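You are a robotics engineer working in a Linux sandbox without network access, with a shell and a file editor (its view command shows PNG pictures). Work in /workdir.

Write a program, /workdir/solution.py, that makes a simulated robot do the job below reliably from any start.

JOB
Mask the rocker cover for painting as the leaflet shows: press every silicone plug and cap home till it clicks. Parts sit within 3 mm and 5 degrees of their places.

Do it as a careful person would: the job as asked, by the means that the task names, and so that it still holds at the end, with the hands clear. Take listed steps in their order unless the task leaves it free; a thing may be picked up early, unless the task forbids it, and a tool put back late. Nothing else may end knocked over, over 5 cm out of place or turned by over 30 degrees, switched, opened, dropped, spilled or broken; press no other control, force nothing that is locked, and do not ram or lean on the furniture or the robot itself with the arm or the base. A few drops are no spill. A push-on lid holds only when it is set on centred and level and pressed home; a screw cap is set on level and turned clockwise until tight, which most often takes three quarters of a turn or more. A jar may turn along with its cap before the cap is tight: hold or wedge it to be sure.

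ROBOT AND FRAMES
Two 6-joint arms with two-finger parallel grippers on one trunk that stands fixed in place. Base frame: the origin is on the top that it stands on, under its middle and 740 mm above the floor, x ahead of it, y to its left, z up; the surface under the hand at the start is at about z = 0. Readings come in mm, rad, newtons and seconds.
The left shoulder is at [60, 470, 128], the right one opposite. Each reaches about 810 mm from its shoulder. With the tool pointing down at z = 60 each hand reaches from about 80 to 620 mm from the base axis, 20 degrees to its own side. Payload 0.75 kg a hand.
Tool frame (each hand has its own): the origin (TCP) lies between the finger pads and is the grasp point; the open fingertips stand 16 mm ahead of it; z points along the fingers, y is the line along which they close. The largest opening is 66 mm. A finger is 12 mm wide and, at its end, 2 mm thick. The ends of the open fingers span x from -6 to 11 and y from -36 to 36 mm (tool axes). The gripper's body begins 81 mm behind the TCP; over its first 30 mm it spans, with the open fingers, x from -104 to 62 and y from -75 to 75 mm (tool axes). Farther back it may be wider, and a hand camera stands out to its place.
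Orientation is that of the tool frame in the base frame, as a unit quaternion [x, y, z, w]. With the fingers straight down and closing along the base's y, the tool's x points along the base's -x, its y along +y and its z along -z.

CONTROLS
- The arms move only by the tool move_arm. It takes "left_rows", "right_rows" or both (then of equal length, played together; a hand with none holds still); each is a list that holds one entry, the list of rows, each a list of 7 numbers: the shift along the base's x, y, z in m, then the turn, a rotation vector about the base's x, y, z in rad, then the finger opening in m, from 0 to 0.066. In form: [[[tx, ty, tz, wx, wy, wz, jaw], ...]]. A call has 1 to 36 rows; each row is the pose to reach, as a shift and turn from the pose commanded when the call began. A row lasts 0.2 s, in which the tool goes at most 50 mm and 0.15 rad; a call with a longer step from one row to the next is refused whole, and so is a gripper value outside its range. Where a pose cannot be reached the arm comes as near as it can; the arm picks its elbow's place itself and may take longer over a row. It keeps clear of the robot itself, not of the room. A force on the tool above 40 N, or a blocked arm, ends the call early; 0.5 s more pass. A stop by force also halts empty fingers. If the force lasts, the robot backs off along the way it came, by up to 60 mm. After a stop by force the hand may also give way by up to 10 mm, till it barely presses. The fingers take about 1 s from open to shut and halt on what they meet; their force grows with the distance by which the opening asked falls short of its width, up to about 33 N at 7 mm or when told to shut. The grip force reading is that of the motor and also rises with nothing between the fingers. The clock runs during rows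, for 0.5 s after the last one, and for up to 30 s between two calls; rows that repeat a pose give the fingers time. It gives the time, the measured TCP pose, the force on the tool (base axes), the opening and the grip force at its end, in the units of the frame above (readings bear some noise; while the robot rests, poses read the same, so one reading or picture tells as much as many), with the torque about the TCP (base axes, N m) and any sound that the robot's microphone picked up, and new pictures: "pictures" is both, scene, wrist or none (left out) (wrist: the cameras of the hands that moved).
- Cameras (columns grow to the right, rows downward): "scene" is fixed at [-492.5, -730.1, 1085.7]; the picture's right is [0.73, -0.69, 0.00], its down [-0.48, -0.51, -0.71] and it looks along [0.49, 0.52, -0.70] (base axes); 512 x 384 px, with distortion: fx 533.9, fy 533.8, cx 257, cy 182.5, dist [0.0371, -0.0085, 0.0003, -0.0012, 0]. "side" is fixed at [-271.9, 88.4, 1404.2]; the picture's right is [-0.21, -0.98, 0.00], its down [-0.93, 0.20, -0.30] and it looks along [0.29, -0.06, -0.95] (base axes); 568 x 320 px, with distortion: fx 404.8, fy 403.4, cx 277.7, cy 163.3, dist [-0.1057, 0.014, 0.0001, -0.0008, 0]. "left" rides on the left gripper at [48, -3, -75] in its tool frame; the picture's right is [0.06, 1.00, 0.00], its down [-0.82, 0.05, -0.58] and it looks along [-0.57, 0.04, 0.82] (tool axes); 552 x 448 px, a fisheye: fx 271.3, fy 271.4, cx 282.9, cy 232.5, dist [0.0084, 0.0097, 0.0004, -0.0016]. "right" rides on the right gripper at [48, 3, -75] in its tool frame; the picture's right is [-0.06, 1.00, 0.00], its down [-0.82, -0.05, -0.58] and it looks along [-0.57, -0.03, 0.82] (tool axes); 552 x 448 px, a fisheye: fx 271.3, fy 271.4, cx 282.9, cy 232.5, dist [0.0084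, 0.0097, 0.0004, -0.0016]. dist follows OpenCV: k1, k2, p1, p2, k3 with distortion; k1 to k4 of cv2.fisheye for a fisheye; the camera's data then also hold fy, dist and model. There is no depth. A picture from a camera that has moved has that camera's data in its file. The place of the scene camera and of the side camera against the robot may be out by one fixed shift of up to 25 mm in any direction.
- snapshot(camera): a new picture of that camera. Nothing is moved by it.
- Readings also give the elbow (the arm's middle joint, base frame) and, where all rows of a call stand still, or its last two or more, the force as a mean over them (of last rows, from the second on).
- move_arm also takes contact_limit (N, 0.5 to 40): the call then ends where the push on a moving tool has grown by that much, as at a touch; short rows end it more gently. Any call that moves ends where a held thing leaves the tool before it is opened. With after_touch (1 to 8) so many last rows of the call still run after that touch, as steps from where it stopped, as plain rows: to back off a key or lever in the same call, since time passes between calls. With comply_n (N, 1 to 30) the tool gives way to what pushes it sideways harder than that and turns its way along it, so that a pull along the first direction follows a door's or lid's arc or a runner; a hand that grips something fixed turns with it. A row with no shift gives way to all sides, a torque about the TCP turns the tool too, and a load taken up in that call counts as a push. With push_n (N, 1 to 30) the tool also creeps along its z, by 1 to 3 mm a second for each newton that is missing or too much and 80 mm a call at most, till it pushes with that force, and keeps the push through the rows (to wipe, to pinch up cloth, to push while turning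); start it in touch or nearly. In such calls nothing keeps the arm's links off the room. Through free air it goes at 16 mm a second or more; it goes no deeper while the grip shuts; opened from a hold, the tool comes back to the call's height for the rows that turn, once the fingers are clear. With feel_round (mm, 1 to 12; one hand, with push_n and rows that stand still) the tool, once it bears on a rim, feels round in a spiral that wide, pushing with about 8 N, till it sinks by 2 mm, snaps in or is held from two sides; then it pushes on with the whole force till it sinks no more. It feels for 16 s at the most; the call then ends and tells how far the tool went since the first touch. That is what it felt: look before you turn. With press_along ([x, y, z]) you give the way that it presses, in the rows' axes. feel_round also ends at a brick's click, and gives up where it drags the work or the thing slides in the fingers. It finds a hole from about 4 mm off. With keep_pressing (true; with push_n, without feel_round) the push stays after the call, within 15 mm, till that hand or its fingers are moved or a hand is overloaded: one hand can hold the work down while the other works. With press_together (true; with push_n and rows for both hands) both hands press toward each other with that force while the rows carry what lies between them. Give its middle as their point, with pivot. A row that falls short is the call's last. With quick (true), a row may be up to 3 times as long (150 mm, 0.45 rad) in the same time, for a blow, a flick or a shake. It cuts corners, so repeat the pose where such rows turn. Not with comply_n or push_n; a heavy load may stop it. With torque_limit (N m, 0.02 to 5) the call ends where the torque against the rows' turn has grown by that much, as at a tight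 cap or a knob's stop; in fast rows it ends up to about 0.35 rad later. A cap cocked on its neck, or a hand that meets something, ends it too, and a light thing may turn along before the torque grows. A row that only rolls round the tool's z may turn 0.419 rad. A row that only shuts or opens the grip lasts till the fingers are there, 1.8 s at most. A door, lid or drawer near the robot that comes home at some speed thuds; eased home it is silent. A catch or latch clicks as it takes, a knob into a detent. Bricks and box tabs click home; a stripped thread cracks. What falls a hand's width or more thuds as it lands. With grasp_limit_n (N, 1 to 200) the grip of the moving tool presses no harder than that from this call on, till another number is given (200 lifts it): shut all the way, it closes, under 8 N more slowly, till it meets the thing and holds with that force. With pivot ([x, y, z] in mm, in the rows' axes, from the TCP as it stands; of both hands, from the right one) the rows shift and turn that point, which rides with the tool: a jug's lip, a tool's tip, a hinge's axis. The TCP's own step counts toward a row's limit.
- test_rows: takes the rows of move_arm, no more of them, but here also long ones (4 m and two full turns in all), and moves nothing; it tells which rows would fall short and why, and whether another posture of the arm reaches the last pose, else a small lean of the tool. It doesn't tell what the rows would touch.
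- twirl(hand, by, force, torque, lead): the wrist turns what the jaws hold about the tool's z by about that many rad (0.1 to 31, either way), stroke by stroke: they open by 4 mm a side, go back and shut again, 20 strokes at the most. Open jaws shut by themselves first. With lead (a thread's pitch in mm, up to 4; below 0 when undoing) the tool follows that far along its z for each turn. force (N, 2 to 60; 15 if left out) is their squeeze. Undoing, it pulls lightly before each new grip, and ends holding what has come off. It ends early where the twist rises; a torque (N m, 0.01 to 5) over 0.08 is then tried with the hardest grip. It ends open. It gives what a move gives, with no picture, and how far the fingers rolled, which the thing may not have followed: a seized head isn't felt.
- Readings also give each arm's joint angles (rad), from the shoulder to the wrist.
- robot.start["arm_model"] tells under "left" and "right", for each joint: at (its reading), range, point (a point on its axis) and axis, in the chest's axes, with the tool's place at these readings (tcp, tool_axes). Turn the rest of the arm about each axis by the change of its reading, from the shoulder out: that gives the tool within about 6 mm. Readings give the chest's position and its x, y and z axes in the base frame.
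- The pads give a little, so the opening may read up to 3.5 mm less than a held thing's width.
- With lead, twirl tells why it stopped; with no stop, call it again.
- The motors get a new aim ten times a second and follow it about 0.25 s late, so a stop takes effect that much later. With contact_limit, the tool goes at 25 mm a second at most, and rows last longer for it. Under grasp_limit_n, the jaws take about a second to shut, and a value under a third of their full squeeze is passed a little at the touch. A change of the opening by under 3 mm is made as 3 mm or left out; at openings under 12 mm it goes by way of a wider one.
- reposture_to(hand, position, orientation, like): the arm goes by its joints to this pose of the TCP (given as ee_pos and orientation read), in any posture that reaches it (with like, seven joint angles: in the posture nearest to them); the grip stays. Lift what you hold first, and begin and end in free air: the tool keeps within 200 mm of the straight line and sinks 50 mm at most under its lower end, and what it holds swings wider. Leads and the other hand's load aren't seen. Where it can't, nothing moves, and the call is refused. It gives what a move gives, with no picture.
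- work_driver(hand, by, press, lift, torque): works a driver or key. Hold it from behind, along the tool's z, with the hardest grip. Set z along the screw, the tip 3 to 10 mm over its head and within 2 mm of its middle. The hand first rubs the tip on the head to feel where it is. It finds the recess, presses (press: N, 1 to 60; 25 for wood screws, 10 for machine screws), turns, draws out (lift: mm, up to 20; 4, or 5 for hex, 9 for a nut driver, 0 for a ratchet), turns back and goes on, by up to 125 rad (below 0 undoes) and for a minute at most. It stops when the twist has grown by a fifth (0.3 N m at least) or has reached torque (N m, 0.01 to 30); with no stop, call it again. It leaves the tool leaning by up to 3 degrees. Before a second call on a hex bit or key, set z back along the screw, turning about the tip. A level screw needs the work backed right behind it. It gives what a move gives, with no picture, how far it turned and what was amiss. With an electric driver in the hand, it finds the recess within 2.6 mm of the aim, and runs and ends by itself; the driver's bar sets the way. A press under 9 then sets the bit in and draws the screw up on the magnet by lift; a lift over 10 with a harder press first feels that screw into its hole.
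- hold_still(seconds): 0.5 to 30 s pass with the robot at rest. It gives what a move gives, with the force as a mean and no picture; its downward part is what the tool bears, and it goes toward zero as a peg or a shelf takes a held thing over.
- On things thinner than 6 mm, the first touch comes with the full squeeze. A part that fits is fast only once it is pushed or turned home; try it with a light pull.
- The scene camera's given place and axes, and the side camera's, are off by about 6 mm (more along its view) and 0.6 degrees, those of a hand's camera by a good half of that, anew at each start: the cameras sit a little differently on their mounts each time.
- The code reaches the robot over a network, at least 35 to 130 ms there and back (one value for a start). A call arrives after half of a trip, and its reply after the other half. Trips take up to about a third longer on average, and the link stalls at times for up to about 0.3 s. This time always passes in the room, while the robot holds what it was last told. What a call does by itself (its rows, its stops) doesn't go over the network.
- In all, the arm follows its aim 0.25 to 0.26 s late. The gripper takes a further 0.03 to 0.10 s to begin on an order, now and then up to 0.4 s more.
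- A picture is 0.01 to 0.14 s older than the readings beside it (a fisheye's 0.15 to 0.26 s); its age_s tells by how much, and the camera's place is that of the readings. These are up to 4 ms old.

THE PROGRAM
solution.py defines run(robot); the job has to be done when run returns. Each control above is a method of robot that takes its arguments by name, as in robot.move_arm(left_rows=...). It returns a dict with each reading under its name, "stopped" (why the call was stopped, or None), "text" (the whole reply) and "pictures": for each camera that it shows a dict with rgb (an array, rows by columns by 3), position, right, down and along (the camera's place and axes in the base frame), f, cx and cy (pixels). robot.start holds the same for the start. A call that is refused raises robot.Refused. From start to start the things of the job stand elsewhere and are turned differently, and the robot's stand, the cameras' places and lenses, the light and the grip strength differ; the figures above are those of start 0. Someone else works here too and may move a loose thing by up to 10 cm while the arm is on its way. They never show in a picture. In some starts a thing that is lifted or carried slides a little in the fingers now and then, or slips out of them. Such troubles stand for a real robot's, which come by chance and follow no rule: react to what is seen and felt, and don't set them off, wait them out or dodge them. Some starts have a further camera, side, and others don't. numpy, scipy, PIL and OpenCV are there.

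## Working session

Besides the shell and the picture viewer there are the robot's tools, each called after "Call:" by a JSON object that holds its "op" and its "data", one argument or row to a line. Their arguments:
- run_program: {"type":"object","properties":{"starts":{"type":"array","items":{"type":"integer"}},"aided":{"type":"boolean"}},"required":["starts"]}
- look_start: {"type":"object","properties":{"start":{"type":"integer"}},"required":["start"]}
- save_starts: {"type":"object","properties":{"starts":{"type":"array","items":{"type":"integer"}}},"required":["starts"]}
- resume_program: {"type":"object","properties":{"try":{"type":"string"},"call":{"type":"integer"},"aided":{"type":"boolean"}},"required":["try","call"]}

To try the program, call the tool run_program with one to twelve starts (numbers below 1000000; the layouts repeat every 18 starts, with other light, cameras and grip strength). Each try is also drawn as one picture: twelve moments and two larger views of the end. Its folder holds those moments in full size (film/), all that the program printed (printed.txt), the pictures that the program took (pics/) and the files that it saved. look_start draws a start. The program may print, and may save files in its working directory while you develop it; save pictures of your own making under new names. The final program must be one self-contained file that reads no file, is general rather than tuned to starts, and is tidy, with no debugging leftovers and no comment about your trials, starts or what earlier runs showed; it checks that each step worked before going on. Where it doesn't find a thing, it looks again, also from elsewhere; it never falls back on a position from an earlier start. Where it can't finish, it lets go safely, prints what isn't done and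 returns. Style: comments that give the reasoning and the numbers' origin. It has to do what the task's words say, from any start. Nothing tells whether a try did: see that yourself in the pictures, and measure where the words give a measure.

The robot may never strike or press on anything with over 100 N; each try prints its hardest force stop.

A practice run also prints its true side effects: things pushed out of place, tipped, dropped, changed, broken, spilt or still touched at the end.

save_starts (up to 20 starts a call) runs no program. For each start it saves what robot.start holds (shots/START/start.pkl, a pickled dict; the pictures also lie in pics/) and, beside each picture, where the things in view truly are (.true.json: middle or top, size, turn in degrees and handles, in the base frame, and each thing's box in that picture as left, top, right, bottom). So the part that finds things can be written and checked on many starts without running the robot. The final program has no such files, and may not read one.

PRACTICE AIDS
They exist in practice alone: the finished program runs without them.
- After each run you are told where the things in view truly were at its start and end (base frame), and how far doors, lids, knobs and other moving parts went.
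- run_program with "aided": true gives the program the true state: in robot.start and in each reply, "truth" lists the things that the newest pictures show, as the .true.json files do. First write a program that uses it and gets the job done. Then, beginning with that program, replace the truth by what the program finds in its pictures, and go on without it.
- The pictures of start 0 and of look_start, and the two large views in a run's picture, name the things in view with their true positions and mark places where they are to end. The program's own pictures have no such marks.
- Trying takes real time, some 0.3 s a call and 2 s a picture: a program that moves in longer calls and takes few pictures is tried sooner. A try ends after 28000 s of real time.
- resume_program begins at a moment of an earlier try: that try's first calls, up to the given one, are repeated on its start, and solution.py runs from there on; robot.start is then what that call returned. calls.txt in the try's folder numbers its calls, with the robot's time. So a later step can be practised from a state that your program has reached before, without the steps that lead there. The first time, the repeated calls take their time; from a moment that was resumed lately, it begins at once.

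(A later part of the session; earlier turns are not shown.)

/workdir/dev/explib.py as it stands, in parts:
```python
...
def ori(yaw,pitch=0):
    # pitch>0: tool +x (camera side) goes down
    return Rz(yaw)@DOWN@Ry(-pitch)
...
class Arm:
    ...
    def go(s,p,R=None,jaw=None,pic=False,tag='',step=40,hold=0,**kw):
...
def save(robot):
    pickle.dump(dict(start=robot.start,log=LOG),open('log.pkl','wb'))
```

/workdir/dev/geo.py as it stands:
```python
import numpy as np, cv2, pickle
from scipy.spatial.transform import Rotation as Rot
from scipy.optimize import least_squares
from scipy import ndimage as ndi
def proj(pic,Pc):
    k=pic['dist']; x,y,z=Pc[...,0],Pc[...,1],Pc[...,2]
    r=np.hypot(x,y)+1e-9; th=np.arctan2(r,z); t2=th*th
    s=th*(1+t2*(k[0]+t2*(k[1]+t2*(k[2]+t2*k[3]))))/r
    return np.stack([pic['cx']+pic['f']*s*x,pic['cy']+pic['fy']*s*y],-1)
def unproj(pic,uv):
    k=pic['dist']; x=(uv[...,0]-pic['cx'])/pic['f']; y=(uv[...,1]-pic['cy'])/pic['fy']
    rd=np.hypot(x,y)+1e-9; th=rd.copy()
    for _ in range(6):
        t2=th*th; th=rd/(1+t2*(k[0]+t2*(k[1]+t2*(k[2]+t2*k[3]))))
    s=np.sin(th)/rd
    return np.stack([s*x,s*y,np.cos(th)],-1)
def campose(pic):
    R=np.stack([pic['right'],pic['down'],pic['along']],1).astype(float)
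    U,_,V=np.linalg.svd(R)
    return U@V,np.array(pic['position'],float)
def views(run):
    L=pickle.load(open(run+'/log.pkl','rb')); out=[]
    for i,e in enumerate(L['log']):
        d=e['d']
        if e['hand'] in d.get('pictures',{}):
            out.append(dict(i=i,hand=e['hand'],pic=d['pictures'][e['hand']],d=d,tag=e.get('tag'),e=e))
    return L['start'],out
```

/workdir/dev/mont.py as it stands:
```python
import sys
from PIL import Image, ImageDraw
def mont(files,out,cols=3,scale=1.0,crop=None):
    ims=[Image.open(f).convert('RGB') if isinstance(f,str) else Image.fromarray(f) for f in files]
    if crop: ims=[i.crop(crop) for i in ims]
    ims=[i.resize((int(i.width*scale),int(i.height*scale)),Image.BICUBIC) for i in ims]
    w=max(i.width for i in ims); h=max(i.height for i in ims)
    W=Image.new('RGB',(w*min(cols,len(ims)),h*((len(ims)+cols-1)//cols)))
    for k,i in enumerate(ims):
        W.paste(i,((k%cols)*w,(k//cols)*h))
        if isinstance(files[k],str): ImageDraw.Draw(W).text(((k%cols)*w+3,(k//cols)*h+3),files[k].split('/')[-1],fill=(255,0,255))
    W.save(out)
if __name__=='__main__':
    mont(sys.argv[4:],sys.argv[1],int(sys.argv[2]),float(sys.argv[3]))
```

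Call:
{"op": "run_program", "data": {
  "starts": [7]
}}

```text
start 7: the program ran to its end; ended at 86 s after 75 calls; force stops 0; side effects: none; picture: runs/005_start7/film.png
truly, at the start (base frame, mm): yellow filler plug middle [162.0, 376.0, 16.0], turned -83.0 degrees; red well plug middle [386.0, 259.0, 12.0], turned 84.0 degrees; red well plug middle [279.0, 358.0, 28.0], turned -90.0 degrees; red well plug middle [269.0, 228.0, 14.0], turned 121.0 degrees; blue thread plug middle [336.0, 222.0, 6.0], turned 118.0 degrees; blue thread plug middle [240.0, 401.0, 14.0], turned 70.0 degrees; blue thread plug middle [291.0, 321.0, 18.0], turned 27.0 degrees; blue thread plug middle [181.0, 214.0, 6.0], turned 69.0 degrees; orange stub cap middle [288.0, -144.0, 13.0], turned 94.0 degrees; orange stub cap middle [232.0, -176.0, 21.0], turned -95.0 degrees; green stud cap middle [264.0, -281.0, 18.0], turned 12.0 degrees; green stud cap middle [233.0, -218.0, 18.0], turned -124.0 degrees; green stud cap middle [184.0, -274.0, 18.0], turned 90.0 degrees; green stud cap middle [363.0, -313.0, 6.0], turned 115.0 degrees; masking leaflet middle [530.0, -24.0, 133.0], turned -88.0 degrees; rocker cover middle [270.0, 40.0, 34.0], turned -90.0 degrees
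truly, at the end (base frame, mm): yellow filler plug middle [162.0, 376.0, 16.0], turned -83.0 degrees; red well plug middle [386.0, 259.0, 12.0], turned 84.0 degrees; red well plug middle [279.0, 358.0, 28.0], turned -90.0 degrees; red well plug middle [269.0, 228.0, 14.0], turned 121.0 degrees; blue thread plug middle [336.0, 222.0, 6.0], turned 118.0 degrees; blue thread plug middle [240.0, 401.0, 14.0], turned 70.0 degrees; blue thread plug middle [291.0, 321.0, 18.0], turned 27.0 degrees; blue thread plug middle [181.0, 214.0, 6.0], turned 69.0 degrees; orange stub cap middle [288.0, -144.0, 13.0], turned 94.0 degrees; orange stub cap middle [232.0, -176.0, 21.0], turned -95.0 degrees; green stud cap middle [264.0, -281.0, 18.0], turned 12.0 degrees; green stud cap middle [233.0, -218.0, 18.0], turned -124.0 degrees; green stud cap middle [184.0, -274.0, 18.0], turned 90.0 degrees; green stud cap middle [363.0, -313.0, 6.0], turned 115.0 degrees; rocker cover middle [270.0, 40.0, 34.0], turned -90.0 degrees; plug board middle [274.0, 320.0, 10.0], turned -90.0 degrees
 moved [-0.2  0.2 -0.5] err [-1.6  0.5  3.4] [0. 0. 2. 0. 0. 0.] [ 0.9 -3.5  5.3] None
Q x.3 64.9 [0.3 0.  0. ] moved [-0.1  0.3 -0.3] err [-2.   0.8  3.1] [ 0.  0.  0.  0. -2. -1.] [-0.7  1.   3.3] None
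Q x.3 65.9 [0.3 0.  0. ] moved [ 0.   0.1 -0.2] err [-2.3  0.9  2.9] [0. 0. 2. 0. 0. 0.] [-0.7  0.9  3.3] None
Q x.3 66.9 [0.3 0.  0. ] moved [ 0.9  0.5 -0.3] err [-1.7  1.4  2.6] [-4.  0.  0.  0.  0. -4.] [-1.8  1.2  3.2] None
Q x.3 67.9 [0.3 0.  0. ] moved [ 0.   0.1 -0.1] err [-2.   1.5  2.5] [0. 2. 0. 0. 0. 0.] [-1.1  1.3  2.6] None
Q x.3 68.9 [0.3 0.  0. ] moved [ 0.1  0.  -0.2] err [-2.2  1.5  2.3] [0. 0. 0. 0. 0. 0.] [-0.3  2.1  1.6] None
Q x.3 69.9 [0.3 0.  0. ] moved [ 0.   0.  -0.1] err [-2.5  1.5  2.2] [0. 0. 0. 0. 0. 0.] [-1.4  1.9  2.8] None
Q x.3 70.9 [0.3 0.  0. ] moved [ 0.  -0.2 -0.2] err [-2.8  1.3  2. ] [0. 0. 0. 0. 0. 0.] [-1.3  1.4  2.5] None
Q x-.3 71.9 [-0.3  0.   0. ] moved [ 0.1  0.  -0.1] err [-2.4  1.3  1.9] [0. 0. 0. 0. 0. 0.] [-1.7  3.   2. ] None
Q x-.3 72.9 [-0.3  0.   0. ] moved [ 0.   0.  -0.1] err [-2.1  1.3  1.8] [0. 0. 0. 0. 0. 0.] [-1.3  2.   1.4] None
Q x-.3 73.9 [-0.3  0.   0. ] moved [ 0.1  0.1 -0.2] err [-1.7  1.4  1.6] [0. 0. 0. 0. 0. 0.] [-1.1  1.3  1.2] None
Q x-.3 74.9 [-0.3  0.   0. ] moved [-0.1  0.  -0.1] err [-1.5  1.4  1.5] [0. 1. 2. 0. 0. 0.] [0.3 0.  2.4] None
Q x-.3 75.9 [-0.3  0.   0. ] moved [ 0.1  0.1 -0.3] err [-1.1  1.5  1.2] [ 0.  0.  0.  0. -2.  0.] [-0.3  0.8  3.2] None
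Q x-.3 76.9 [-0.3  0.   0. ] moved [ 0.   0.  -0.1] err [-0.8  1.5  1.1] [0. 0. 0. 0. 0. 0.] [0.4 1.  1.3] None
Q x-.3 77.9 [-0.3  0.   0. ] moved [-0.1  0.1 -0.2] err [-0.6  1.6  0.9] [0. 0. 0. 0. 0. 0.] [0.3 0.  2.1] None
Q x-.3 78.9 [-0.3  0.   0. ] moved [ 0.   0.  -0.1] err [-0.3  1.6  0.8] [0. 0. 0. 0. 0. 0.] [-0.5  1.9  2.2] None
Q x-.3 79.9 [-0.3  0.   0. ] moved [-0.2 -0.1 -0.1] err [-0.2  1.5  0.7] [0. 0. 0. 0. 0. 0.] [0.1 1.3 1.8] None
Q x-.3 80.9 [-0.3  0.   0. ] moved [-0.6 -0.3  0.1] err [-0.5  1.2  0.8] [2. 0. 0. 0. 0. 2.] [ 1.4 -1.7  2. ] None
Q comply 82.1 [ 0.  0. -2.] moved [-0.3  0.  -1.1] err [-0.8  1.2  1.7] [ 0.  0.  3.  0. -5.  0.] [ 1.9 -4.7  4.6] None
Q comply 83.3 [ 0.  0. -2.] moved [ 0.2  0.  -1.1] err [-0.6  1.2  2.6] [ 0.  2.  4.  0. -5.  0.] [ 1.2 -3.   5.2] None
Q comply 84.5 [ 0.  0. -2.] moved [-0.1 -0.2 -1.5] err [-0.7  1.   3.1] [ 0.  0.  5.  0. -7.  0.] [ 2.4 -2.9  4.6] None
Q comply 85.7 [ 0.  0. -2.] moved [-0.2  0.1 -1.6] err [-0.9  1.1  3.5] [ 0.  0.  3.  0. -5.  0.] [ 2.  -2.6  5.6] None
```

```bash
cd /workdir; head -56 runs/005_start7/printed.txt | cut -c1-130
```

```text
 right t 2.7 cmd [ 330. -400.  260.] err [3.4 1.6 4.6] [0.7 0.5 0. ] f [9.8 2.7 3.8] w 66 0.1 None real 0.6
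 left t 5.7 cmd [200. 100. 200.] err [-0.6  3.6 -2.3] [0.5 0.5 0.2] f [-3.2 11.3 -4.8] w 66 0.0 None real 0.6
 left t 6.8 cmd [200. 100. 190.] err [0.6 0.1 3.9] [-0.4  0.2  0.2] f [ 0.8 -2.9  5.3] w 66 0.1 None real 0.4
Q z0.01 7.9 [ 0.  0. -0.] moved [-0.1  0.  -0.4] err [0.5 0.1 3.5] [0. 0. 1. 0. 0. 0.] [ 1.  -1.2  5.4] None
Q z0.01 8.9 [ 0.  0. -0.] moved [-0.3  0.2 -0.3] err [0.2 0.3 3.2] [0. 0. 0. 0. 0. 0.] [ 0.1 -1.   4.2] None
Q z0.01 9.9 [ 0.  0. -0.] moved [-0.1  0.  -0.3] err [0.1 0.3 2.9] [ 0.  0.  2.  0. -2.  0.] [ 2.1 -0.5  5. ] None
Q z0.01 10.8 [ 0.  0. -0.] moved [-0.2  0.3 -0.2] err [-0.1  0.6  2.7] [0. 2. 0. 0. 0. 0.] [ 1.7 -1.6  4.5] None
Q z0.01 11.8 [ 0.  0. -0.] moved [-0.1  0.1 -0.3] err [-0.2  0.7  2.4] [0. 0. 2. 0. 0. 0.] [1.4 0.3 4.6] None
Q z0.01 12.8 [ 0.  0. -0.] moved [ 0.2 -0.3 -0.2] err [0.  0.4 2.3] [0. 0. 0. 0. 0. 0.] [ 0.8 -1.3  5.1] None
Q z0.01 13.8 [ 0.  0. -0.] moved [ 0.   0.1 -0.3] err [0.  0.5 2. ] [0. 0. 0. 0. 0. 0.] [-0.1 -1.8  4.6] None
Q z0.01 14.8 [ 0.  0. -0.] moved [-0.1  0.  -0.2] err [-0.1  0.5  1.8] [0. 0. 2. 0. 0. 0.] [ 1.4 -0.9  3.7] None
Q z0.2 15.8 [ 0.   0.  -0.2] moved [-0.2  0.1 -0.5] err [-0.3  0.6  1.5] [ 0.  0.  0.  0. -2.  0.] [ 0.6 -0.1  3. ] None
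Q z0.2 16.9 [ 0.   0.  -0.2] moved [ 0.   0.  -0.2] err [-0.3  0.6  1.5] [0. 0. 0. 0. 0. 0.] [ 0.3 -0.7  2.4] None
Q z0.2 17.9 [ 0.   0.  -0.2] moved [-0.1  0.  -0.2] err [-0.4  0.6  1.5] [0. 0. 1. 0. 0. 0.] [ 0.4 -0.8  2.8] None
Q z0.2 18.9 [ 0.   0.  -0.2] moved [ 0.1  0.2 -0.3] err [-0.3  0.8  1.4] [0. 2. 0. 0. 0. 0.] [0.1 0.2 3.2] None
Q z0.2 19.9 [ 0.   0.  -0.2] moved [ 0.  -0.1 -0.2] err [-0.3  0.7  1.4] [0. 0. 0. 0. 0. 0.] [ 1.6 -2.5  3.8] None
Q z0.2 20.9 [ 0.   0.  -0.2] moved [-0.1  0.  -0.3] err [-0.4  0.7  1.3] [ 0.  0.  0.  0. -2.  0.] [ 2.2 -3.2  4.7] None
Q z0.2 21.9 [ 0.   0.  -0.2] moved [-0.1 -0.2  0. ] err [-0.5  0.5  1.5] [0. 0. 2. 0. 0. 0.] [ 2.  -3.8  4.3] None
Q z0.2 22.8 [ 0.   0.  -0.2] moved [ 0.   0.  -0.3] err [-0.5  0.5  1.4] [ 0.  0.  0.  0. -1.  0.] [ 1.4 -2.8  4.9] None
Q z1 23.8 [ 0.  0. -1.] moved [ 0.  -0.2 -0.6] err [-0.5  0.3  1.8] [ 2.  0.  2.  0. -4.  0.] [ 2.1 -4.7  4.7] None
Q z1 24.8 [ 0.  0. -1.] moved [ 0.1 -0.2 -0.3] err [-0.4  0.1  2.5] [ 0.  0.  2.  0. -2.  0.] [ 2.3 -4.1  5.4] None
Q z1 25.8 [ 0.  0. -1.] moved [-0.1  0.6 -2. ] err [-0.5  0.7  1.5] [ 0.  0.  5.  0. -5.  0.] [ 3.5 -4.5  5.7] None
Q z1 26.8 [ 0.  0. -1.] moved [ 0.1 -0.2 -0.4] err [-0.4  0.5  2.1] [ 0.  0.  2.  0. -2.  0.] [ 1.7 -3.4  6.3] None
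Q z1 27.8 [ 0.  0. -1.] moved [-0.1 -0.3 -0.9] err [-0.5  0.2  2.2] [ 0.  0.  3.  0. -5.  0.] [ 2.3 -2.7  4.8] None
Q z1 28.8 [ 0.  0. -1.] moved [ 0.   0.1 -0.3] err [-0.5  0.3  2.9] [0. 1. 0. 0. 0. 0.] [ 2.2 -2.7  4.6] None
Q z1 29.8 [ 0.  0. -1.] moved [-0.1 -0.2 -0.8] err [-0.6  0.1  3.1] [ 0.  0.  2.  0. -3.  0.] [ 2.  -3.5  5.1] None
Q z1 30.8 [ 0.  0. -1.] moved [ 0.  -0.2 -0.5] err [-0.6 -0.1  3.6] [ 0.  0.  2.  0. -2.  0.] [ 1.5 -3.2  5.8] None
Q z1n5 32.6 [ 0.  0. -1.] moved [-0.1 -0.1 -1.2] err [-0.7 -0.2  3.4] [ 0.  0.  3.  0. -4.  0.] [ 0.6 -2.8  5. ] None
Q z1n5 34.4 [ 0.  0. -1.] moved [ 0.3  0.2 -1.4] err [-0.4  0.   3. ] [ 0.  0.  5.  0. -3.  0.] [ 0.1 -4.   4.4] None
Q z1n5 36.2 [ 0.  0. -1.] moved [-0.1  0.5 -1.8] err [-0.5  0.5  2.2] [ 0.  0.  6.  0. -5.  0.] [ 0.7 -3.6  5.5] None
Q z1n5 38.0 [ 0.  0. -1.] moved [ 0.   0.  -0.4] err [-0.5  0.5  2.8] [ 0.  2.  0.  0. -2.  0.] [-0.4 -0.2  3.3] None
Q z1n5 39.8 [ 0.  0. -1.] moved [-0.2 -0.1 -0.9] err [-0.7  0.4  2.9] [ 0.  0.  3.  0. -4.  0.] [ 2.1 -3.7  6.2] None
Q z1n5 41.7 [ 0.  0. -1.] moved [-0.1  0.4 -1.3] err [-0.8  0.8  2.6] [ 0.  0.  4.  0. -1.  0.] [ 1.6 -4.3  5.3] None
Q z2h0 42.5 [ 0.  0. -2.] moved [ 0.  -0.1 -1.3] err [-0.8  0.7  3.3] [ 0.  0.  3.  0. -6.  0.] [ 2.  -3.4  4.3] None
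Q z2h0 43.3 [ 0.  0. -2.] moved [ 0.2 -0.5 -1.6] err [-0.6  0.2  3.7] [ 0.  0.  7.  0. -8.  0.] [ 1.7 -3.   5.6] None
Q z2h0 44.1 [ 0.  0. -2.] moved [-0.1  0.2 -2.3] err [-0.7  0.4  3.4] [ 0.  0.  7.  0. -9.  0.] [ 1.6 -2.7  5.5] None
Q z2h0 44.9 [ 0.  0. -2.] moved [-0.1 -0.1 -1.6] err [-0.8  0.3  3.8] [ 0.  2.  5.  0. -7.  0.] [ 1.9 -1.9  4.9] None
Q z2h0 45.7 [ 0.  0. -2.] moved [ 0.   0.6 -1.7] err [-0.8  0.9  4.1] [ 0.  0.  5.  0. -4.  0.] [ 0.8 -3.1  6.1] None
Q z2h0 46.5 [ 0.  0. -2.] moved [ 0.  -0.5 -1.9] err [-0.8  0.4  4.2] [ 0.  2.  4.  0. -6. -2.] [ 1.1 -1.4  5.8] None
Q z2cl 47.7 [ 0.  0. -2.] moved [ 0.1  0.4 -2.4] err [-0.7  0.8  3.8] [ 0.  0.  9.  0. -9.  0.] [ 0.9 -3.2  5.8] None
Q z2cl 48.9 [ 0.  0. -2.] moved [ 0.1 -0.7 -2.5] err [-0.6  0.1  3.3] [ 0.  3.  1.  0. -5.  0.] [ 0.3 -0.8  5.1] None
Q z2cl 50.1 [ 0.  0. -2.] moved [ 0.2  0.  -1. ] err [-0.4  0.1  4.3] [ 0.  0.  4.  0. -4.  0.] [ 1.8 -2.7  5.5] None
Q z2cl 51.3 [ 0.  0. -2.] moved [-0.3  0.4 -2.8] err [-0.7  0.5  3.5] [  0.   0.   9.   0. -10.   0.] [ 2.  -2.7  5.5] None
Q z2cl 52.5 [ 0.  0. -2.] moved [ 0.1  0.  -1.7] err [-0.6  0.5  3.8] [ 0.  2.  5.  0. -6.  0.] [ 1.5 -2.8  5.2] None
Q z2cl 53.7 [ 0.  0. -2.] moved [-0.1  0.  -1.5] err [-0.7  0.5  4.3] [ 0.  0.  3.  0. -5.  0.] [ 2.3 -2.5  5.7] None
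Q z5 54.9 [ 0.  0. -5.] moved [ 0.1 -0.2 -4.5] err [-0.6  0.3  4.8] [  0.   3.  11.   0. -14.   0.] [ 1.  -2.2  4.9] None
Q z5 56.1 [ 0.  0. -5.] moved [ 0.   0.6 -5.4] err [-0.6  0.9  4.4] [  0.   4.  14.   0. -19.   0.] [ 1.  -2.7  5.2] None
Q z5 57.3 [ 0.  0. -5.] moved [ 0.  -0.3 -5.2] err [-0.6  0.6  4.2] [  0.   5.  12.   0. -16.   0.] [ 2.3 -2.7  6.4] None
Q z5 58.5 [ 0.  0. -5.] moved [ 0.3 -1.  -5.3] err [-0.3 -0.4  3.9] [  0.   7.   7.   0. -14.   0.] [ 1.  -2.7  5.4] None
Q z5 59.7 [ 0.  0. -5.] moved [-0.1  0.2 -4.3] err [-0.4 -0.2  4.6] [  0.   4.  12.   0. -14.   0.] [ 0.1 -3.   5.3] None
Q z5 60.9 [ 0.  0. -5.] moved [ 0.   0.3 -5.1] err [-0.4  0.1  4.5] [  0.   5.  11.   0. -17.   0.] [ 0.9 -3.2  5.8] None
Q x.3 61.9 [0.3 0.  0. ] moved [-0.2  0.2 -0.3] err [-0.9  0.3  4.2] [0. 0. 1. 0. 0. 0.] [ 1.8 -0.9  3.8] None
Q x.3 62.9 [0.3 0.  0. ] moved [ 0.1  0.  -0.3] err [-1.1  0.3  3.9] [0. 0. 0. 0. 0. 0.] [ 1.1 -1.4  4.8] None
Q x.3 63.9 [0.3 0.  0. ] moved [-0.2  0.2 -0.5] err [-1.6  0.5  3.4] [0. 0. 2. 0. 0. 0.] [ 0.9 -3.5  5.3] None
Q x.3 64.9 [0.3 0.  0. ] moved [-0.1  0.3 -0.3] err [-2.   0.8  3.1] [ 0.  0.  0.  0. -2. -1.] [-0.7  1.   3.3] None
Q x.3 65.9 [0.3 0.  0. ] moved [ 0.   0.1 -0.2] err [-2.3  0.9  2.9] [0. 0. 2. 0. 0. 0.] [-0.7  0.9  3.3] None
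```

```bash
cd /workdir; cat > dev/e4.py <<'EOF'
def run(robot):
    L=Arm(robot,'left'); R=Arm(robot,'right')
    try:
        R.go([300,-420,150],ori(0,-20),hold=2)
        for w in (66,50,35,20,10,0,66): R.go([300,-420,150],jaw=w,pic=True,hold=6,tag='jaw')
        R.go([363,-313,40],ori(30,0),pic=True,hold=2,tag='green')
        R.go([363,-313,40],ori(115-90,35),pic=True,hold=2,tag='green')
        R.go([363,-313,40],ori(115,35),pic=True,hold=2,tag='green')
        R.go([363,-313,40],ori(-65,35),pic=True,hold=2,tag='green')
        R.go([300,-250,90],ori(0,0),hold=2)
        R.go([232,-186,60],ori(85,30),pic=True,hold=2,tag='orange')
        R.go([232,-186,60],ori(0,0),pic=True,hold=2,tag='orange')
        R.go([232,-186,60],ori(-85,0),pic=True,hold=2,tag='orange')
        R.go([300,-150,200],ori(0,0),hold=2)
        L.go([300,300,250],ori(-90,0),hold=2)
        L.go([300,-10,200],ori(-90,50),hold=2,pic=True,tag='hand')
        R.go([300,-150,200],ori(90,0),hold=2)
        L.go([300,-10,199],ori(-90,50),hold=2,pic=True,tag='hand')
        R.go([300,-150,200],ori(90,0),jaw=10,hold=5)
        L.go([300,-10,198],ori(-90,50),hold=2,pic=True,tag='hand')
        R.go([300,-150,200],ori(0,0),hold=2)
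        L.go([300,-10,197],ori(-90,50),hold=2,pic=True,tag='hand')
        L.go([300,300,250],ori(-90,0),hold=2)
        L.go([386,259,60],ori(-30,0),pic=True,hold=2,tag='red')
        L.go([336,235,70],ori(-60,-20),pic=True,hold=2,tag='blue')
        L.go([240,390,70],ori(-30,0),pic=True,hold=2,tag='blue')
        L.go([180,370,80],ori(-30,-20),pic=True,hold=2,tag='yellow')
        L.go([400,420,150],ori(0,-20),hold=2)
        for w in (66,50,35,20,10,0,66): L.go([400,420,150],jaw=w,pic=True,hold=6,tag='jaw')
    finally:
        save(robot)
EOF
cat dev/explib.py dev/e4.py > solution.py
```

```text
(no output)
```

Call:
{"op": "run_program", "data": {
  "starts": [7],
  "aided": true
}}

```text
start 7: the program ran to its end; ended at 89 s after 38 calls; force stops 0; side effects: none; picture: runs/006_start7/film.png
truly, at the start (base frame, mm): yellow filler plug middle [162.0, 376.0, 16.0], turned -83.0 degrees; red well plug middle [386.0, 259.0, 12.0], turned 84.0 degrees; red well plug middle [279.0, 358.0, 28.0], turned -90.0 degrees; red well plug middle [269.0, 228.0, 14.0], turned 121.0 degrees; blue thread plug middle [336.0, 222.0, 6.0], turned 118.0 degrees; blue thread plug middle [240.0, 401.0, 14.0], turned 70.0 degrees; blue thread plug middle [291.0, 321.0, 18.0], turned 27.0 degrees; blue thread plug middle [181.0, 214.0, 6.0], turned 69.0 degrees; orange stub cap middle [288.0, -144.0, 13.0], turned 94.0 degrees; orange stub cap middle [232.0, -176.0, 21.0], turned -95.0 degrees; green stud cap middle [264.0, -281.0, 18.0], turned 12.0 degrees; green stud cap middle [233.0, -218.0, 18.0], turned -124.0 degrees; green stud cap middle [184.0, -274.0, 18.0], turned 90.0 degrees; green stud cap middle [363.0, -313.0, 6.0], turned 115.0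 degrees; masking leaflet middle [530.0, -24.0, 133.0], turned -88.0 degrees; rocker cover middle [270.0, 40.0, 34.0], turned -90.0 degrees
truly, at the end (base frame, mm): yellow filler plug middle [162.0, 376.0, 16.0], turned -83.0 degrees; red well plug middle [386.0, 259.0, 12.0], turned 84.0 degrees; red well plug middle [279.0, 358.0, 28.0], turned -90.0 degrees; red well plug middle [269.0, 228.0, 14.0], turned 121.0 degrees; blue thread plug middle [336.0, 222.0, 6.0], turned 118.0 degrees; blue thread plug middle [240.0, 401.0, 14.0], turned 70.0 degrees; blue thread plug middle [291.0, 321.0, 18.0], turned 27.0 degrees; blue thread plug middle [181.0, 214.0, 6.0], turned 69.0 degrees; orange stub cap middle [288.0, -144.0, 13.0], turned 94.0 degrees; orange stub cap middle [232.0, -176.0, 21.0], turned -95.0 degrees; green stud cap middle [264.0, -281.0, 18.0], turned 12.0 degrees; green stud cap middle [233.0, -218.0, 18.0], turned -124.0 degrees; green stud cap middle [184.0, -274.0, 18.0], turned 90.0 degrees; green stud cap middle [363.0, -313.0, 6.0], turned 115.0 degrees; plug board middle [274.0, 320.0, 10.0], turned -90.0 degrees; cap board middle [269.0, -225.0, 11.0], turned -90.0 degrees
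 45.9 cmd [300. 300. 250.] err [ 2.  -0.6 -3. ] [-0.   1.6  0.3] f [ 9.5 -6.3  5.5] w 66 0.0 None real 0.8
hand left t 48.5 cmd [300. -10. 200.] err [ 0.8  3.8 -4.1] [ 0.4  0.8 -0.4] f [-6.7 10.2 -1.8] w 66 0.2 None real 1.4
 right t 49.5 cmd [ 300. -150.  200.] err [ 126.9 -125.4  -12.3] [37.3 43.1 25.4] f [-16.5  -3.7  -2.4] w 66 0.1 None real 0.3
hand left t 50.7 cmd [300. -10. 199.] err [ 0.6  2.1 -2.1] [ 0.1  0.6 -0.3] f [-3.3  5.5  0.6] w 66 0.0 None real 0.7
 right t 53.5 cmd [ 300. -150.  200.] err [ 127.3 -125.4  -13.1] [37.1 43.3 25.8] f [-14.3  -3.   -2.2] w 10.1 0.2 None real 0.5
hand left t 54.7 cmd [300. -10. 198.] err [ 0.8  1.  -0.6] [-0.1  0.3 -0.2] f [ 0.1 -0.6  3.5] w 66 0.1 None real 0.8
 right t 58.3 cmd [ 300. -150.  200.] err [ 127.8 -125.6  -19.7] [ 42.2 -35.7  26.5] f [11.3  0.1  0.5] w 10.1 0.0 None real 0.7
hand left t 59.5 cmd [300. -10. 197.] err [ 0.1  0.6 -0.5] [-0.   0.4 -0.3] f [ 3.8 -1.5  3.9] w 66 0.1 None real 0.7
 left t 62.1 cmd [300. 300. 250.] err [ 3.3 -5.5 -3.6] [-0.2  1.2  0.2] f [ 7.7 -6.7  4.1] w 66 0.0 None real 0.6
red left t 64.9 cmd [386. 259.  60.] err [-3.7  2.2  0.1] [-0.2  0.2 -0.4] f [-7.1  3.7  2. ] w 66 0.1 None real 1.0
blue left t 66.9 cmd [336. 235.  70.] err [-2.9  3.2  0.4] [-0.3  0.4  0.1] f [-9.5  8.8 -1.7] w 66 0.0 None real 0.9
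blue left t 68.9 cmd [240. 390.  70.] err [-1.8 -0.1  2.1] [-0.2  0.6 -0.1] f [ 7.5 -4.8  1.8] w 66 0.0 None real 0.8
yellow left t 70.6 cmd [180. 370.  80.] err [-2.4  3.7  3. ] [-0.5 -0.3 -0.1] f [-6.5  6.6 -3.6] w 66 0.2 None real 0.8
 left t 72.8 cmd [400. 420. 150.] err [-2.5 -1.1 -1.6] [-0.2  0.  -0.2] f [-12.1   1.7  -4.7] w 66 0.2 None real 0.5
jaw left t 74.8 cmd [400. 420. 150.] err [-2.1 -1.1 -1.3] [-0.2  0.  -0.2] f [-10.8   1.4  -3.7] w 66 0.1 None real 0.9
jaw left t 77.0 cmd [400. 420. 150.] err [-1.6 -1.2 -1.3] [-0.1 -0.1  0.1] f [-5.1 -0.4 -0.9] w 50.1 0.0 None real 0.8
jaw left t 79.2 cmd [400. 420. 150.] err [-1.5 -1.1 -1.3] [ 0.  -0.1  0.1] f [-3.4  0.2  0. ] w 35.0 0.1 None real 0.9
jaw left t 81.4 cmd [400. 420. 150.] err [-1.4 -1.  -1.4] [ 0.  -0.1  0.1] f [-3.   0.5 -0.4] w 19.9 0.1 None real 0.8
jaw left t 83.6 cmd [400. 420. 150.] err [-1.1 -1.  -1.7] [ 0.  -0.2  0.1] f [ 0.  -0.7  1.1] w 10.1 0.0 None real 0.8
jaw left t 85.8 cmd [400. 420. 150.] err [-1.7 -1.  -1.3] [-0.1  0.1  0.1] f [-9.1  0.4 -2.7] w 0.0 26.0 None real 0.9
jaw left t 88.6 cmd [400. 420. 150.] err [-1.3 -1.1 -1.3] [-0.1 -0.1  0.1] f [-3.2  1.   1.4] w 66 0.1 None real 1.0
```

```bash
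cd /workdir/dev; python3 -c "
from geo import *
from mont import mont
st,V=views('../runs/006_start7')
print([(v['i'],v['tag'],v['d'][v['hand']+'_grip_width']) for v in V])
g=lambda a:(255*(a/255.)**0.55).astype(np.uint8)
mont([g(v['pic']['rgb'][120:448,90:470]) for v in V if v['tag']=='hand']+[g(v['pic']['rgb'][120:448,90:470]) for v in V if v['tag']=='jaw'][2:6:2],'../v/a.png',3,1.4)
mont([v['pic']['rgb'][60:260,170:400] for v in V if v['tag'] in('green','orange','red','blue','yellow')],'../v/b.png',4,1.6)
"
```

```text
[(1, 'jaw', 66.1), (2, 'jaw', 50.1), (3, 'jaw', 35.0), (4, 'jaw', 19.9), (5, 'jaw', 10.1), (6, 'jaw', 0.0), (7, 'jaw', 66.1), (8, 'green', 66.1), (9, 'green', 66.1), (10, 'green', 66.1), (11, 'green', 66.1), (13, 'orange', 66.1), (14, 'orange', 66.1), (15, 'orange', 66.1), (18, 'hand', 66.1), (20, 'hand', 66.1), (22, 'hand', 66.1), (24, 'hand', 66.1), (26, 'red', 66.1), (27, 'blue', 66.1), (28, 'blue', 66.1), (29, 'yellow', 66.1), (31, 'jaw', 66.1), (32, 'jaw', 50.1), (33, 'jaw', 35.0), (34, 'jaw', 19.9), (35, 'jaw', 10.1), (36, 'jaw', 0.0), (37, 'jaw', 66.1)]
```

View /workdir/v/a.png

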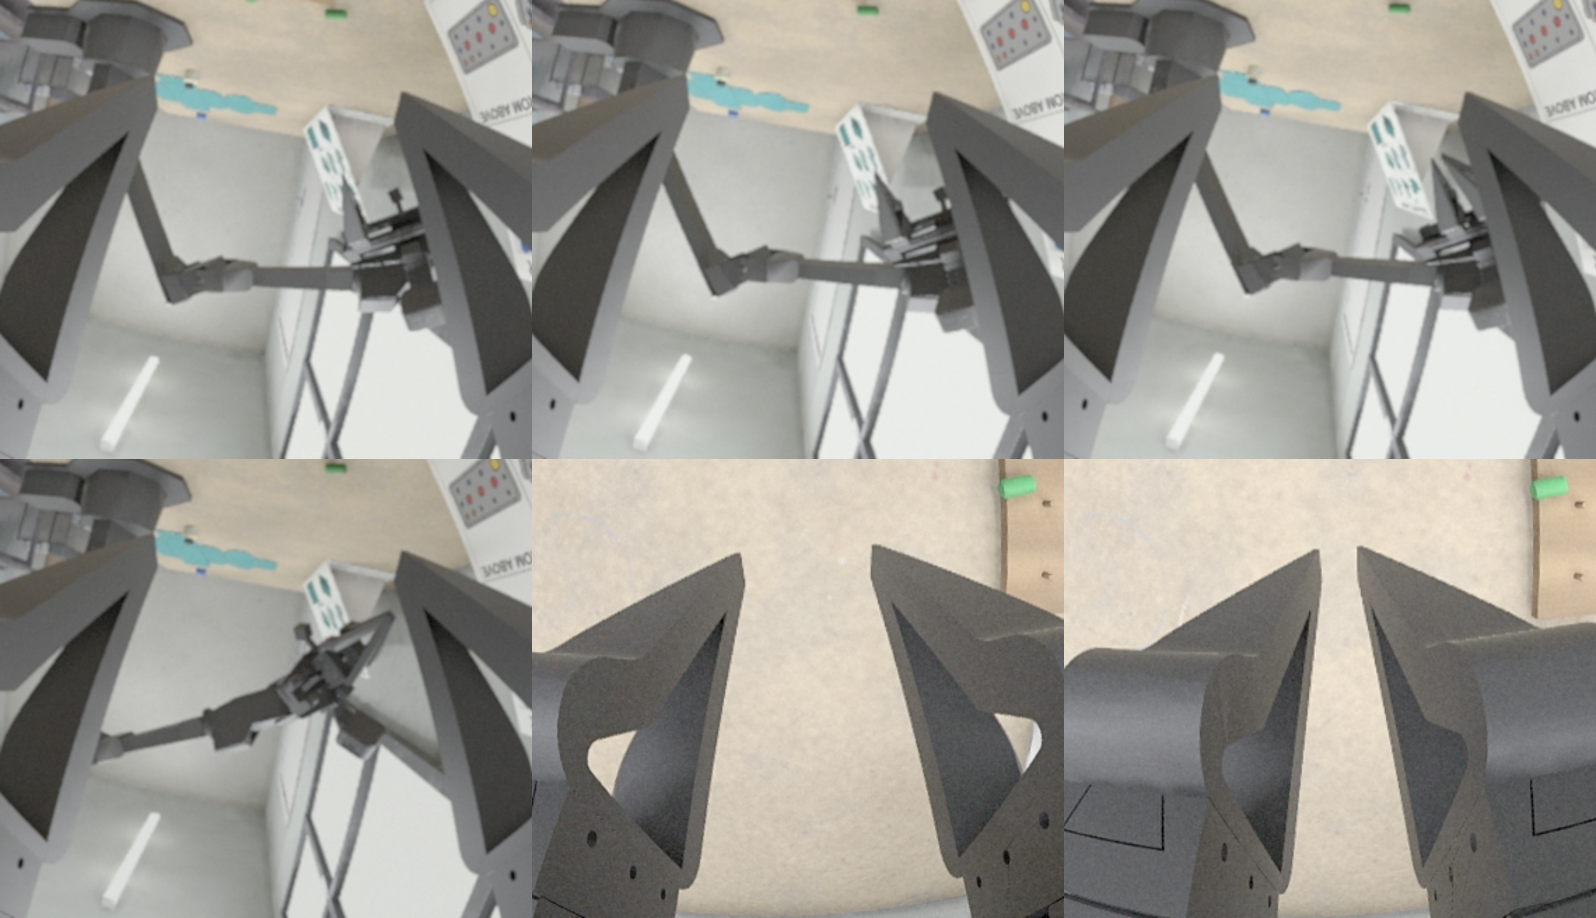

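View /workdir/v/b.png

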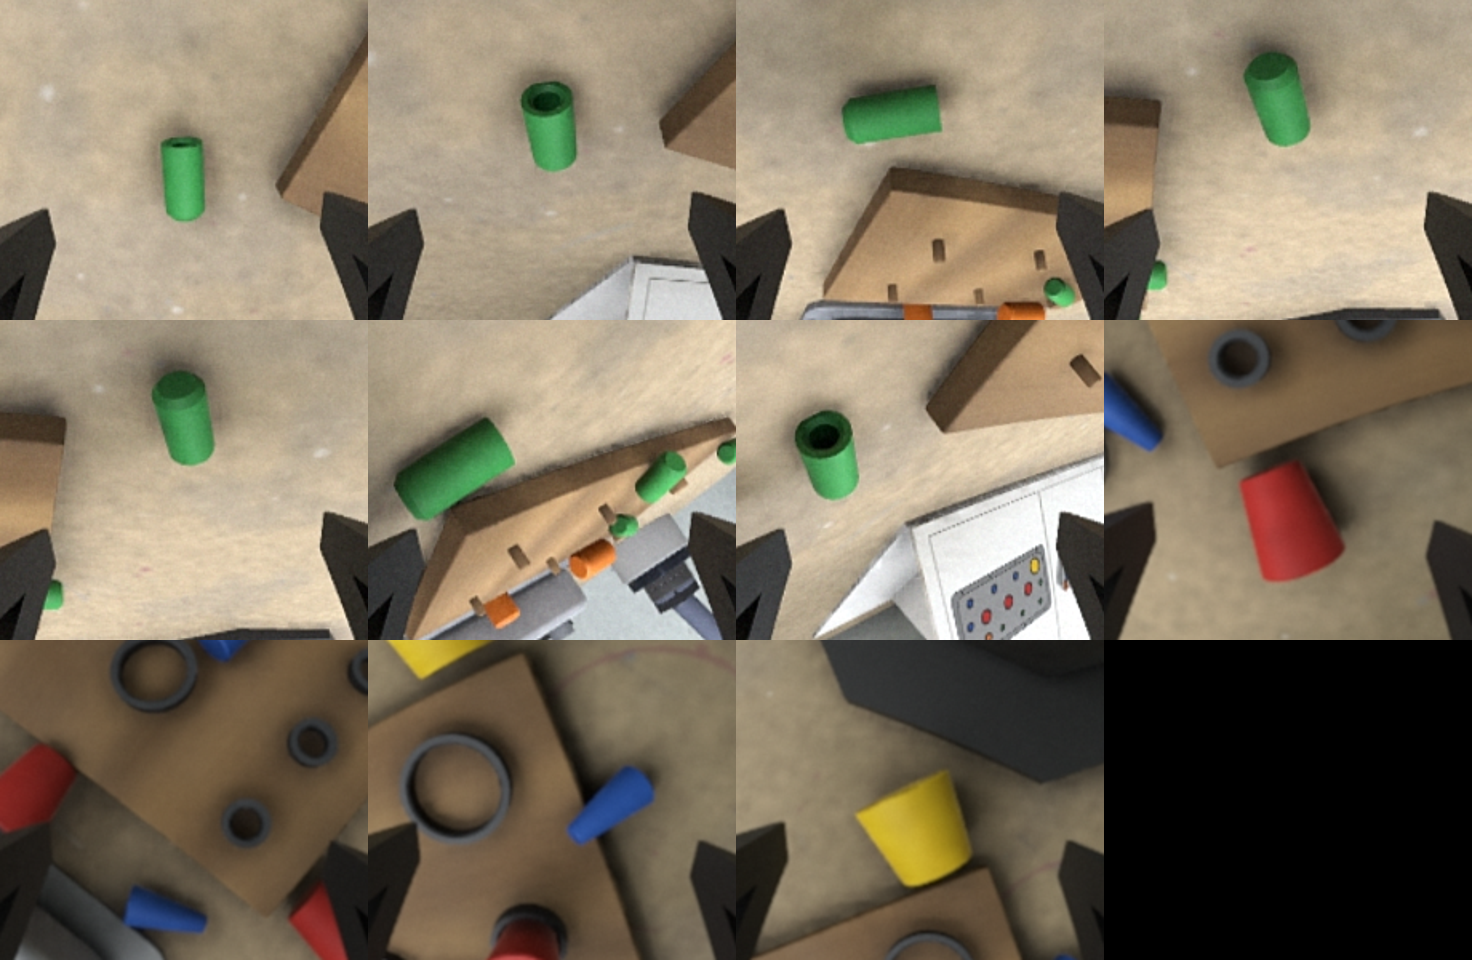

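```bash
cd /workdir/dev; python3 -c "
import pickle
L=pickle.load(open('../runs/006_start7/log.pkl','rb'))
for i in (11,12): 
    print([l for l in L['log'][i]['d']['text'].split('\n') if not l.startswith(('left','chest'))], L['log'][i]['d']['stopped'])
L=pickle.load(open('../runs/003_start7/log.pkl','rb'))
for i in (16,): print([l for l in L['log'][i]['d']['text'].split('\n') if not l.startswith(('right','chest'))])
"; sed -n 12,14p ../runs/006_start7/printed.txt
```

```text
['t: 30.4', 'right_ee_pos: [359.4, -315.4, 49.3]', 'right_orientation: [0.934, 0.174, -0.304, 0.069]', 'right_ft_force: [-11.6, -6.1, 0.7]', 'right_wrist_torque: [0.13, -0.2, -0.05]', 'right_grip_width: 66.1', 'right_finger_force: 0.2', 'right_joint angles: [0.459, 0.501, 0.0, 1.602, 0.03, 1.672, -3.06]', 'right_elbow: [236.0, -383.0, 361.9]', 'right hand out of reach, approached as far as the arm can: row 13 (row 13: joint 6 at its end (1 is at the shoulder); short by 1.0 mm and 0.122 rad)', "right joints allow a turn about the tool's z of: [6.109, 0.0]"] None
['t: 31.2', 'right_ee_pos: [358.8, -314.7, 49.3]', 'right_orientation: [0.934, 0.176, -0.304, 0.069]', 'right_ft_force: [-6.8, -3.8, 0.3]', 'right_wrist_torque: [0.07, -0.16, -0.01]', 'right_grip_width: 66.1', 'right_finger_force: 0.1', 'right_joint angles: [0.463, 0.501, 0.0, 1.6, 0.03, 1.672, -3.06]', 'right_elbow: [235.8, -382.1, 362.1]', 'right hand out of reach, approached as far as the arm can: row 1 (row 1: joint 6 at its end (1 is at the shoulder); short by 9.0 mm and 0.122 rad)', "right joints allow a turn about the tool's z of: [6.109, 0.0]"] None
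['t: 36.0', 'left_ee_pos: [270.1, -53.0, 116.6]', 'left_orientation: [0.703, 0.71, 0.016, -0.025]', 'left_ft_force: [-2.6, 7.6, 0.4]', 'left_wrist_torque: [-0.3, -0.07, -0.01]', 'left_grip_width: 66.1', 'left_finger_force: 0.1', 'left_joint angles: [1.192, 1.037, 0.0, 0.241, -0.01, 1.925, -0.37]', 'left_elbow: [166.9, 202.1, 228.9]', 'left hand out of reach, approached as far as the arm can: row 2 (row 2: the arm is stretched; short by 3.0 mm and 0.14 rad)', "left joints allow a turn about the tool's z of: [2.618, -3.316]"]
green right t 30.4 cmd [ 363. -313.   40.] err [-3.6 -2.4  9.3] [ -1.9  -0.8 -93.5] f [-11.6  -6.1   0.7] w 66 0.2 None real 1.3
 right t 31.2 cmd [ 300. -250.   90.] err [ 58.8 -64.7 -40.7] [ -49.3  -11.2 -151.5] f [-6.8 -3.8  0.3] w 66 0.1 None real 0.2
orange right t 32.0 cmd [ 232. -186.   60.] err [ 125.9 -126.4  -10.6] [  2.9   7.2 117.4] f [-4.  -2.9  2.1] w 66 0.1 None real 0.8
```

```bash
cd /workdir/dev; cat > fing0.py <<'EOF'
from geo import *
np.set_printoptions(precision=2,suppress=True,linewidth=160)
st,V=views('../runs/006_start7')
from PIL import Image, ImageDraw
W=[v for v in V if v['tag']=='jaw' and v['hand']=='right']
ims=[]
for v,box in ((W[0],(0,150,280,448)),(W[2],(0,150,280,448))):
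    a=(255*np.clip(v['pic']['rgb']/140.,0,1)**0.8).astype(np.uint8)
    im=Image.fromarray(a).crop(box).resize((840,894),Image.BICUBIC); d=ImageDraw.Draw(im)
    for x in range(0,280,20): d.line([(x*3+1,0),(x*3+1,6)],fill='red'); d.text((x*3,6),str(x),fill='red')
    for y in range(160,448,20): d.line([(0,(y-150)*3+1),(6,(y-150)*3+1)],fill='red'); d.text((8,(y-150)*3-4),str(y),fill='red')
    ims.append(np.array(im))
from mont import mont; mont(ims,'../v/a.png',2)
EOF
python3 fing0.py
```

```text
(no output)
```

View /workdir/v/a.png

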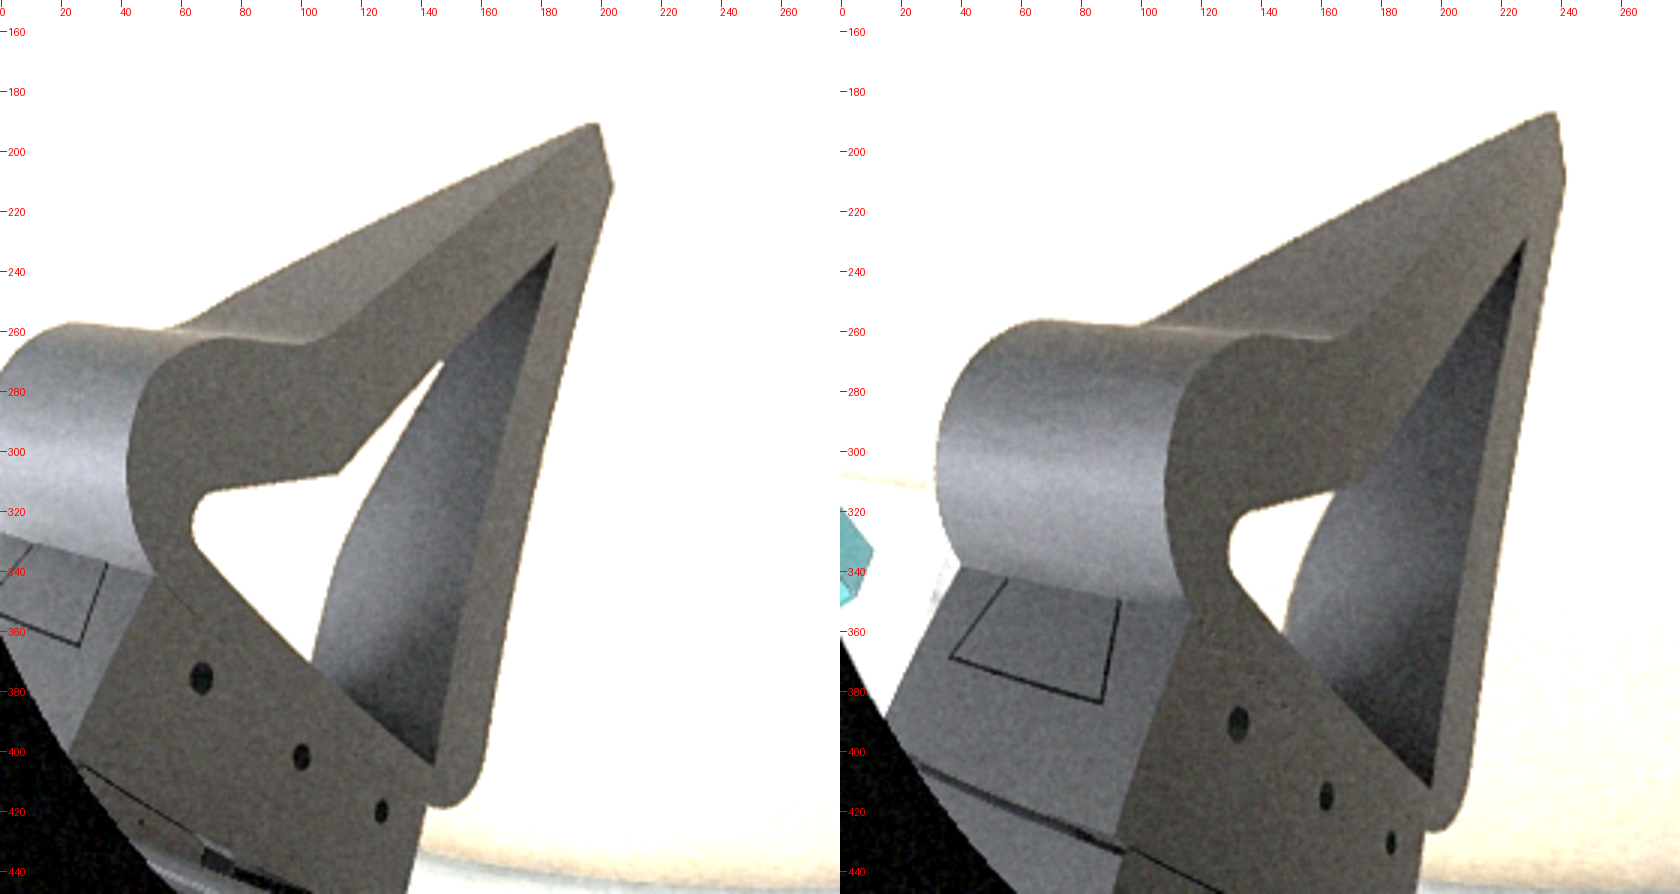

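```bash
cd /workdir/dev; cat > fing1.py <<'EOF'
from geo import *
np.set_printoptions(precision=2,suppress=True,linewidth=160)
st,V=views('../runs/006_start7')
W=[v for v in V if v['tag']=='jaw' and v['hand']=='right']
pts=dict(A=((597,124),(1556,112)),B=((613,187),(1565,180)),C=((557,242),(1528,236)),D=((434,767),(1430,790)),E=((201,678),(1238,724)),F=((302,756),(1326,796)),G=((381,811),(1391,843)),H=((180,330),(1143,326)),I=((325,342),(1340,340)),J=((127,470),(1164,490)),K=((156,572),(1190,607)),M=((338,474),(1347,488)),N=((483,760),(1468,790)),O=((235,338),(1265,336)),P=((70,322),(1050,319)),Q=((107,563),(1120,600)),S=((33,545),(1008,578)))
v=W[0]; Rc,pc=campose(v['pic']); d=v['d']; R0=Rot.from_quat(d['right_orientation']).as_matrix(); Rm=R0.T@Rc; pm=R0.T@(pc-d['right_ee_pos']); print(pm,Rm)
pm=pm+[2.7,-1.7,-0.3]; Rm=Rm@Rot.from_rotvec(np.radians([-.45,.37,.3])).as_matrix()
for n,(a,b) in pts.items():
    ua=np.array([a[0]/3-.33,150+a[1]/3-.33]); ub=np.array([(b[0]-840)/3-.33,150+b[1]/3-.33])
    s=least_squares(lambda X:np.r_[proj(v['pic'],(X-[0,33.05,0]-pm)@Rm)-ua,proj(v['pic'],(X-[0,17.5,0]-pm)@Rm)-ub],[0,0,0.])
    print(n,s.x,s.fun)
    r=Rm@unproj(v['pic'],ua); print('     on y=0:',pm+r*(-33.05-pm[1])/r[1]+[0,33.05,0])
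EOF
python3 fing1.py
```

```text
[ 47.24   3.1  -73.94] [[-0.06 -0.82 -0.57]
 [ 1.   -0.05 -0.03]
 [-0.   -0.58  0.82]]
A [ 7.28  0.57 15.76] [-0.03 -0.3   0.02  0.29]
     on y=0: [ 6.45  0.   17.22]
B [-3.42 -0.05 17.64] [ 0.01  0.15 -0.01 -0.15]
     on y=0: [-3.29  0.   17.54]
C [ 0.97 -1.26 -1.46] [ 0.02  0.32 -0.02 -0.31]
     on y=0: [ 2.78  0.   -3.97]
D [-19.32  -7.36 -54.52] [-0.03  0.15  0.01 -0.14]
     on y=0: [ -7.13   0.   -57.95]
E [ 10.98  -7.53 -61.04] [ 0.01 -0.03 -0.01  0.03]
     on y=0: [ 17.96   0.   -63.41]
F [ -1.25  -7.63 -61.03] [-0.05  0.19  0.03 -0.17]
     on y=0: [  8.03   0.   -63.39]
G [-12.86  -7.39 -61.2 ] [-0.02  0.08  0.01 -0.07]
     on y=0: [ -1.77   0.   -63.49]
H [ 15.59 -26.44 -32.78] [-0.   -0.36  0.01  0.32]
     on y=0: [ 30.46   0.   -50.82]
I [ 16.06  -6.82 -35.25] [ 0.    0.19 -0.   -0.17]
     on y=0: [ 21.68   0.   -41.66]
J [ 23.68  -7.29 -54.74] [ 0.07 -0.49 -0.04  0.41]
     on y=0: [ 28.23   0.   -58.2 ]
K [ 17.5   -8.13 -57.51] [ 0.06 -0.28 -0.04  0.24]
     on y=0: [ 23.68   0.   -60.74]
M [  6.65  -8.05 -40.53] [-0.06  0.82  0.03 -0.75]
     on y=0: [ 14.94   0.   -46.78]
N [-26.65  -6.4  -51.45] [-0.33  2.18  0.17 -2.09]
     on y=0: [-14.57   0.   -54.44]
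O [ 23.02  -6.65 -42.78] [ 0.    0.13 -0.   -0.11]
     on y=0: [ 27.39   0.   -47.86]
P [ 27.01 -19.6  -45.72] [-0.   -0.07  0.    0.06]
     on y=0: [ 35.32   0.   -56.06]
Q [ 18.   -12.43 -58.  ] [ 0.02 -0.09 -0.01  0.08]
     on y=0: [ 26.47   0.   -62.32]
S [ 17.84 -21.89 -58.02] [ 0.1  -0.36 -0.07  0.31]
     on y=0: [ 30.3    0.   -64.36]
```

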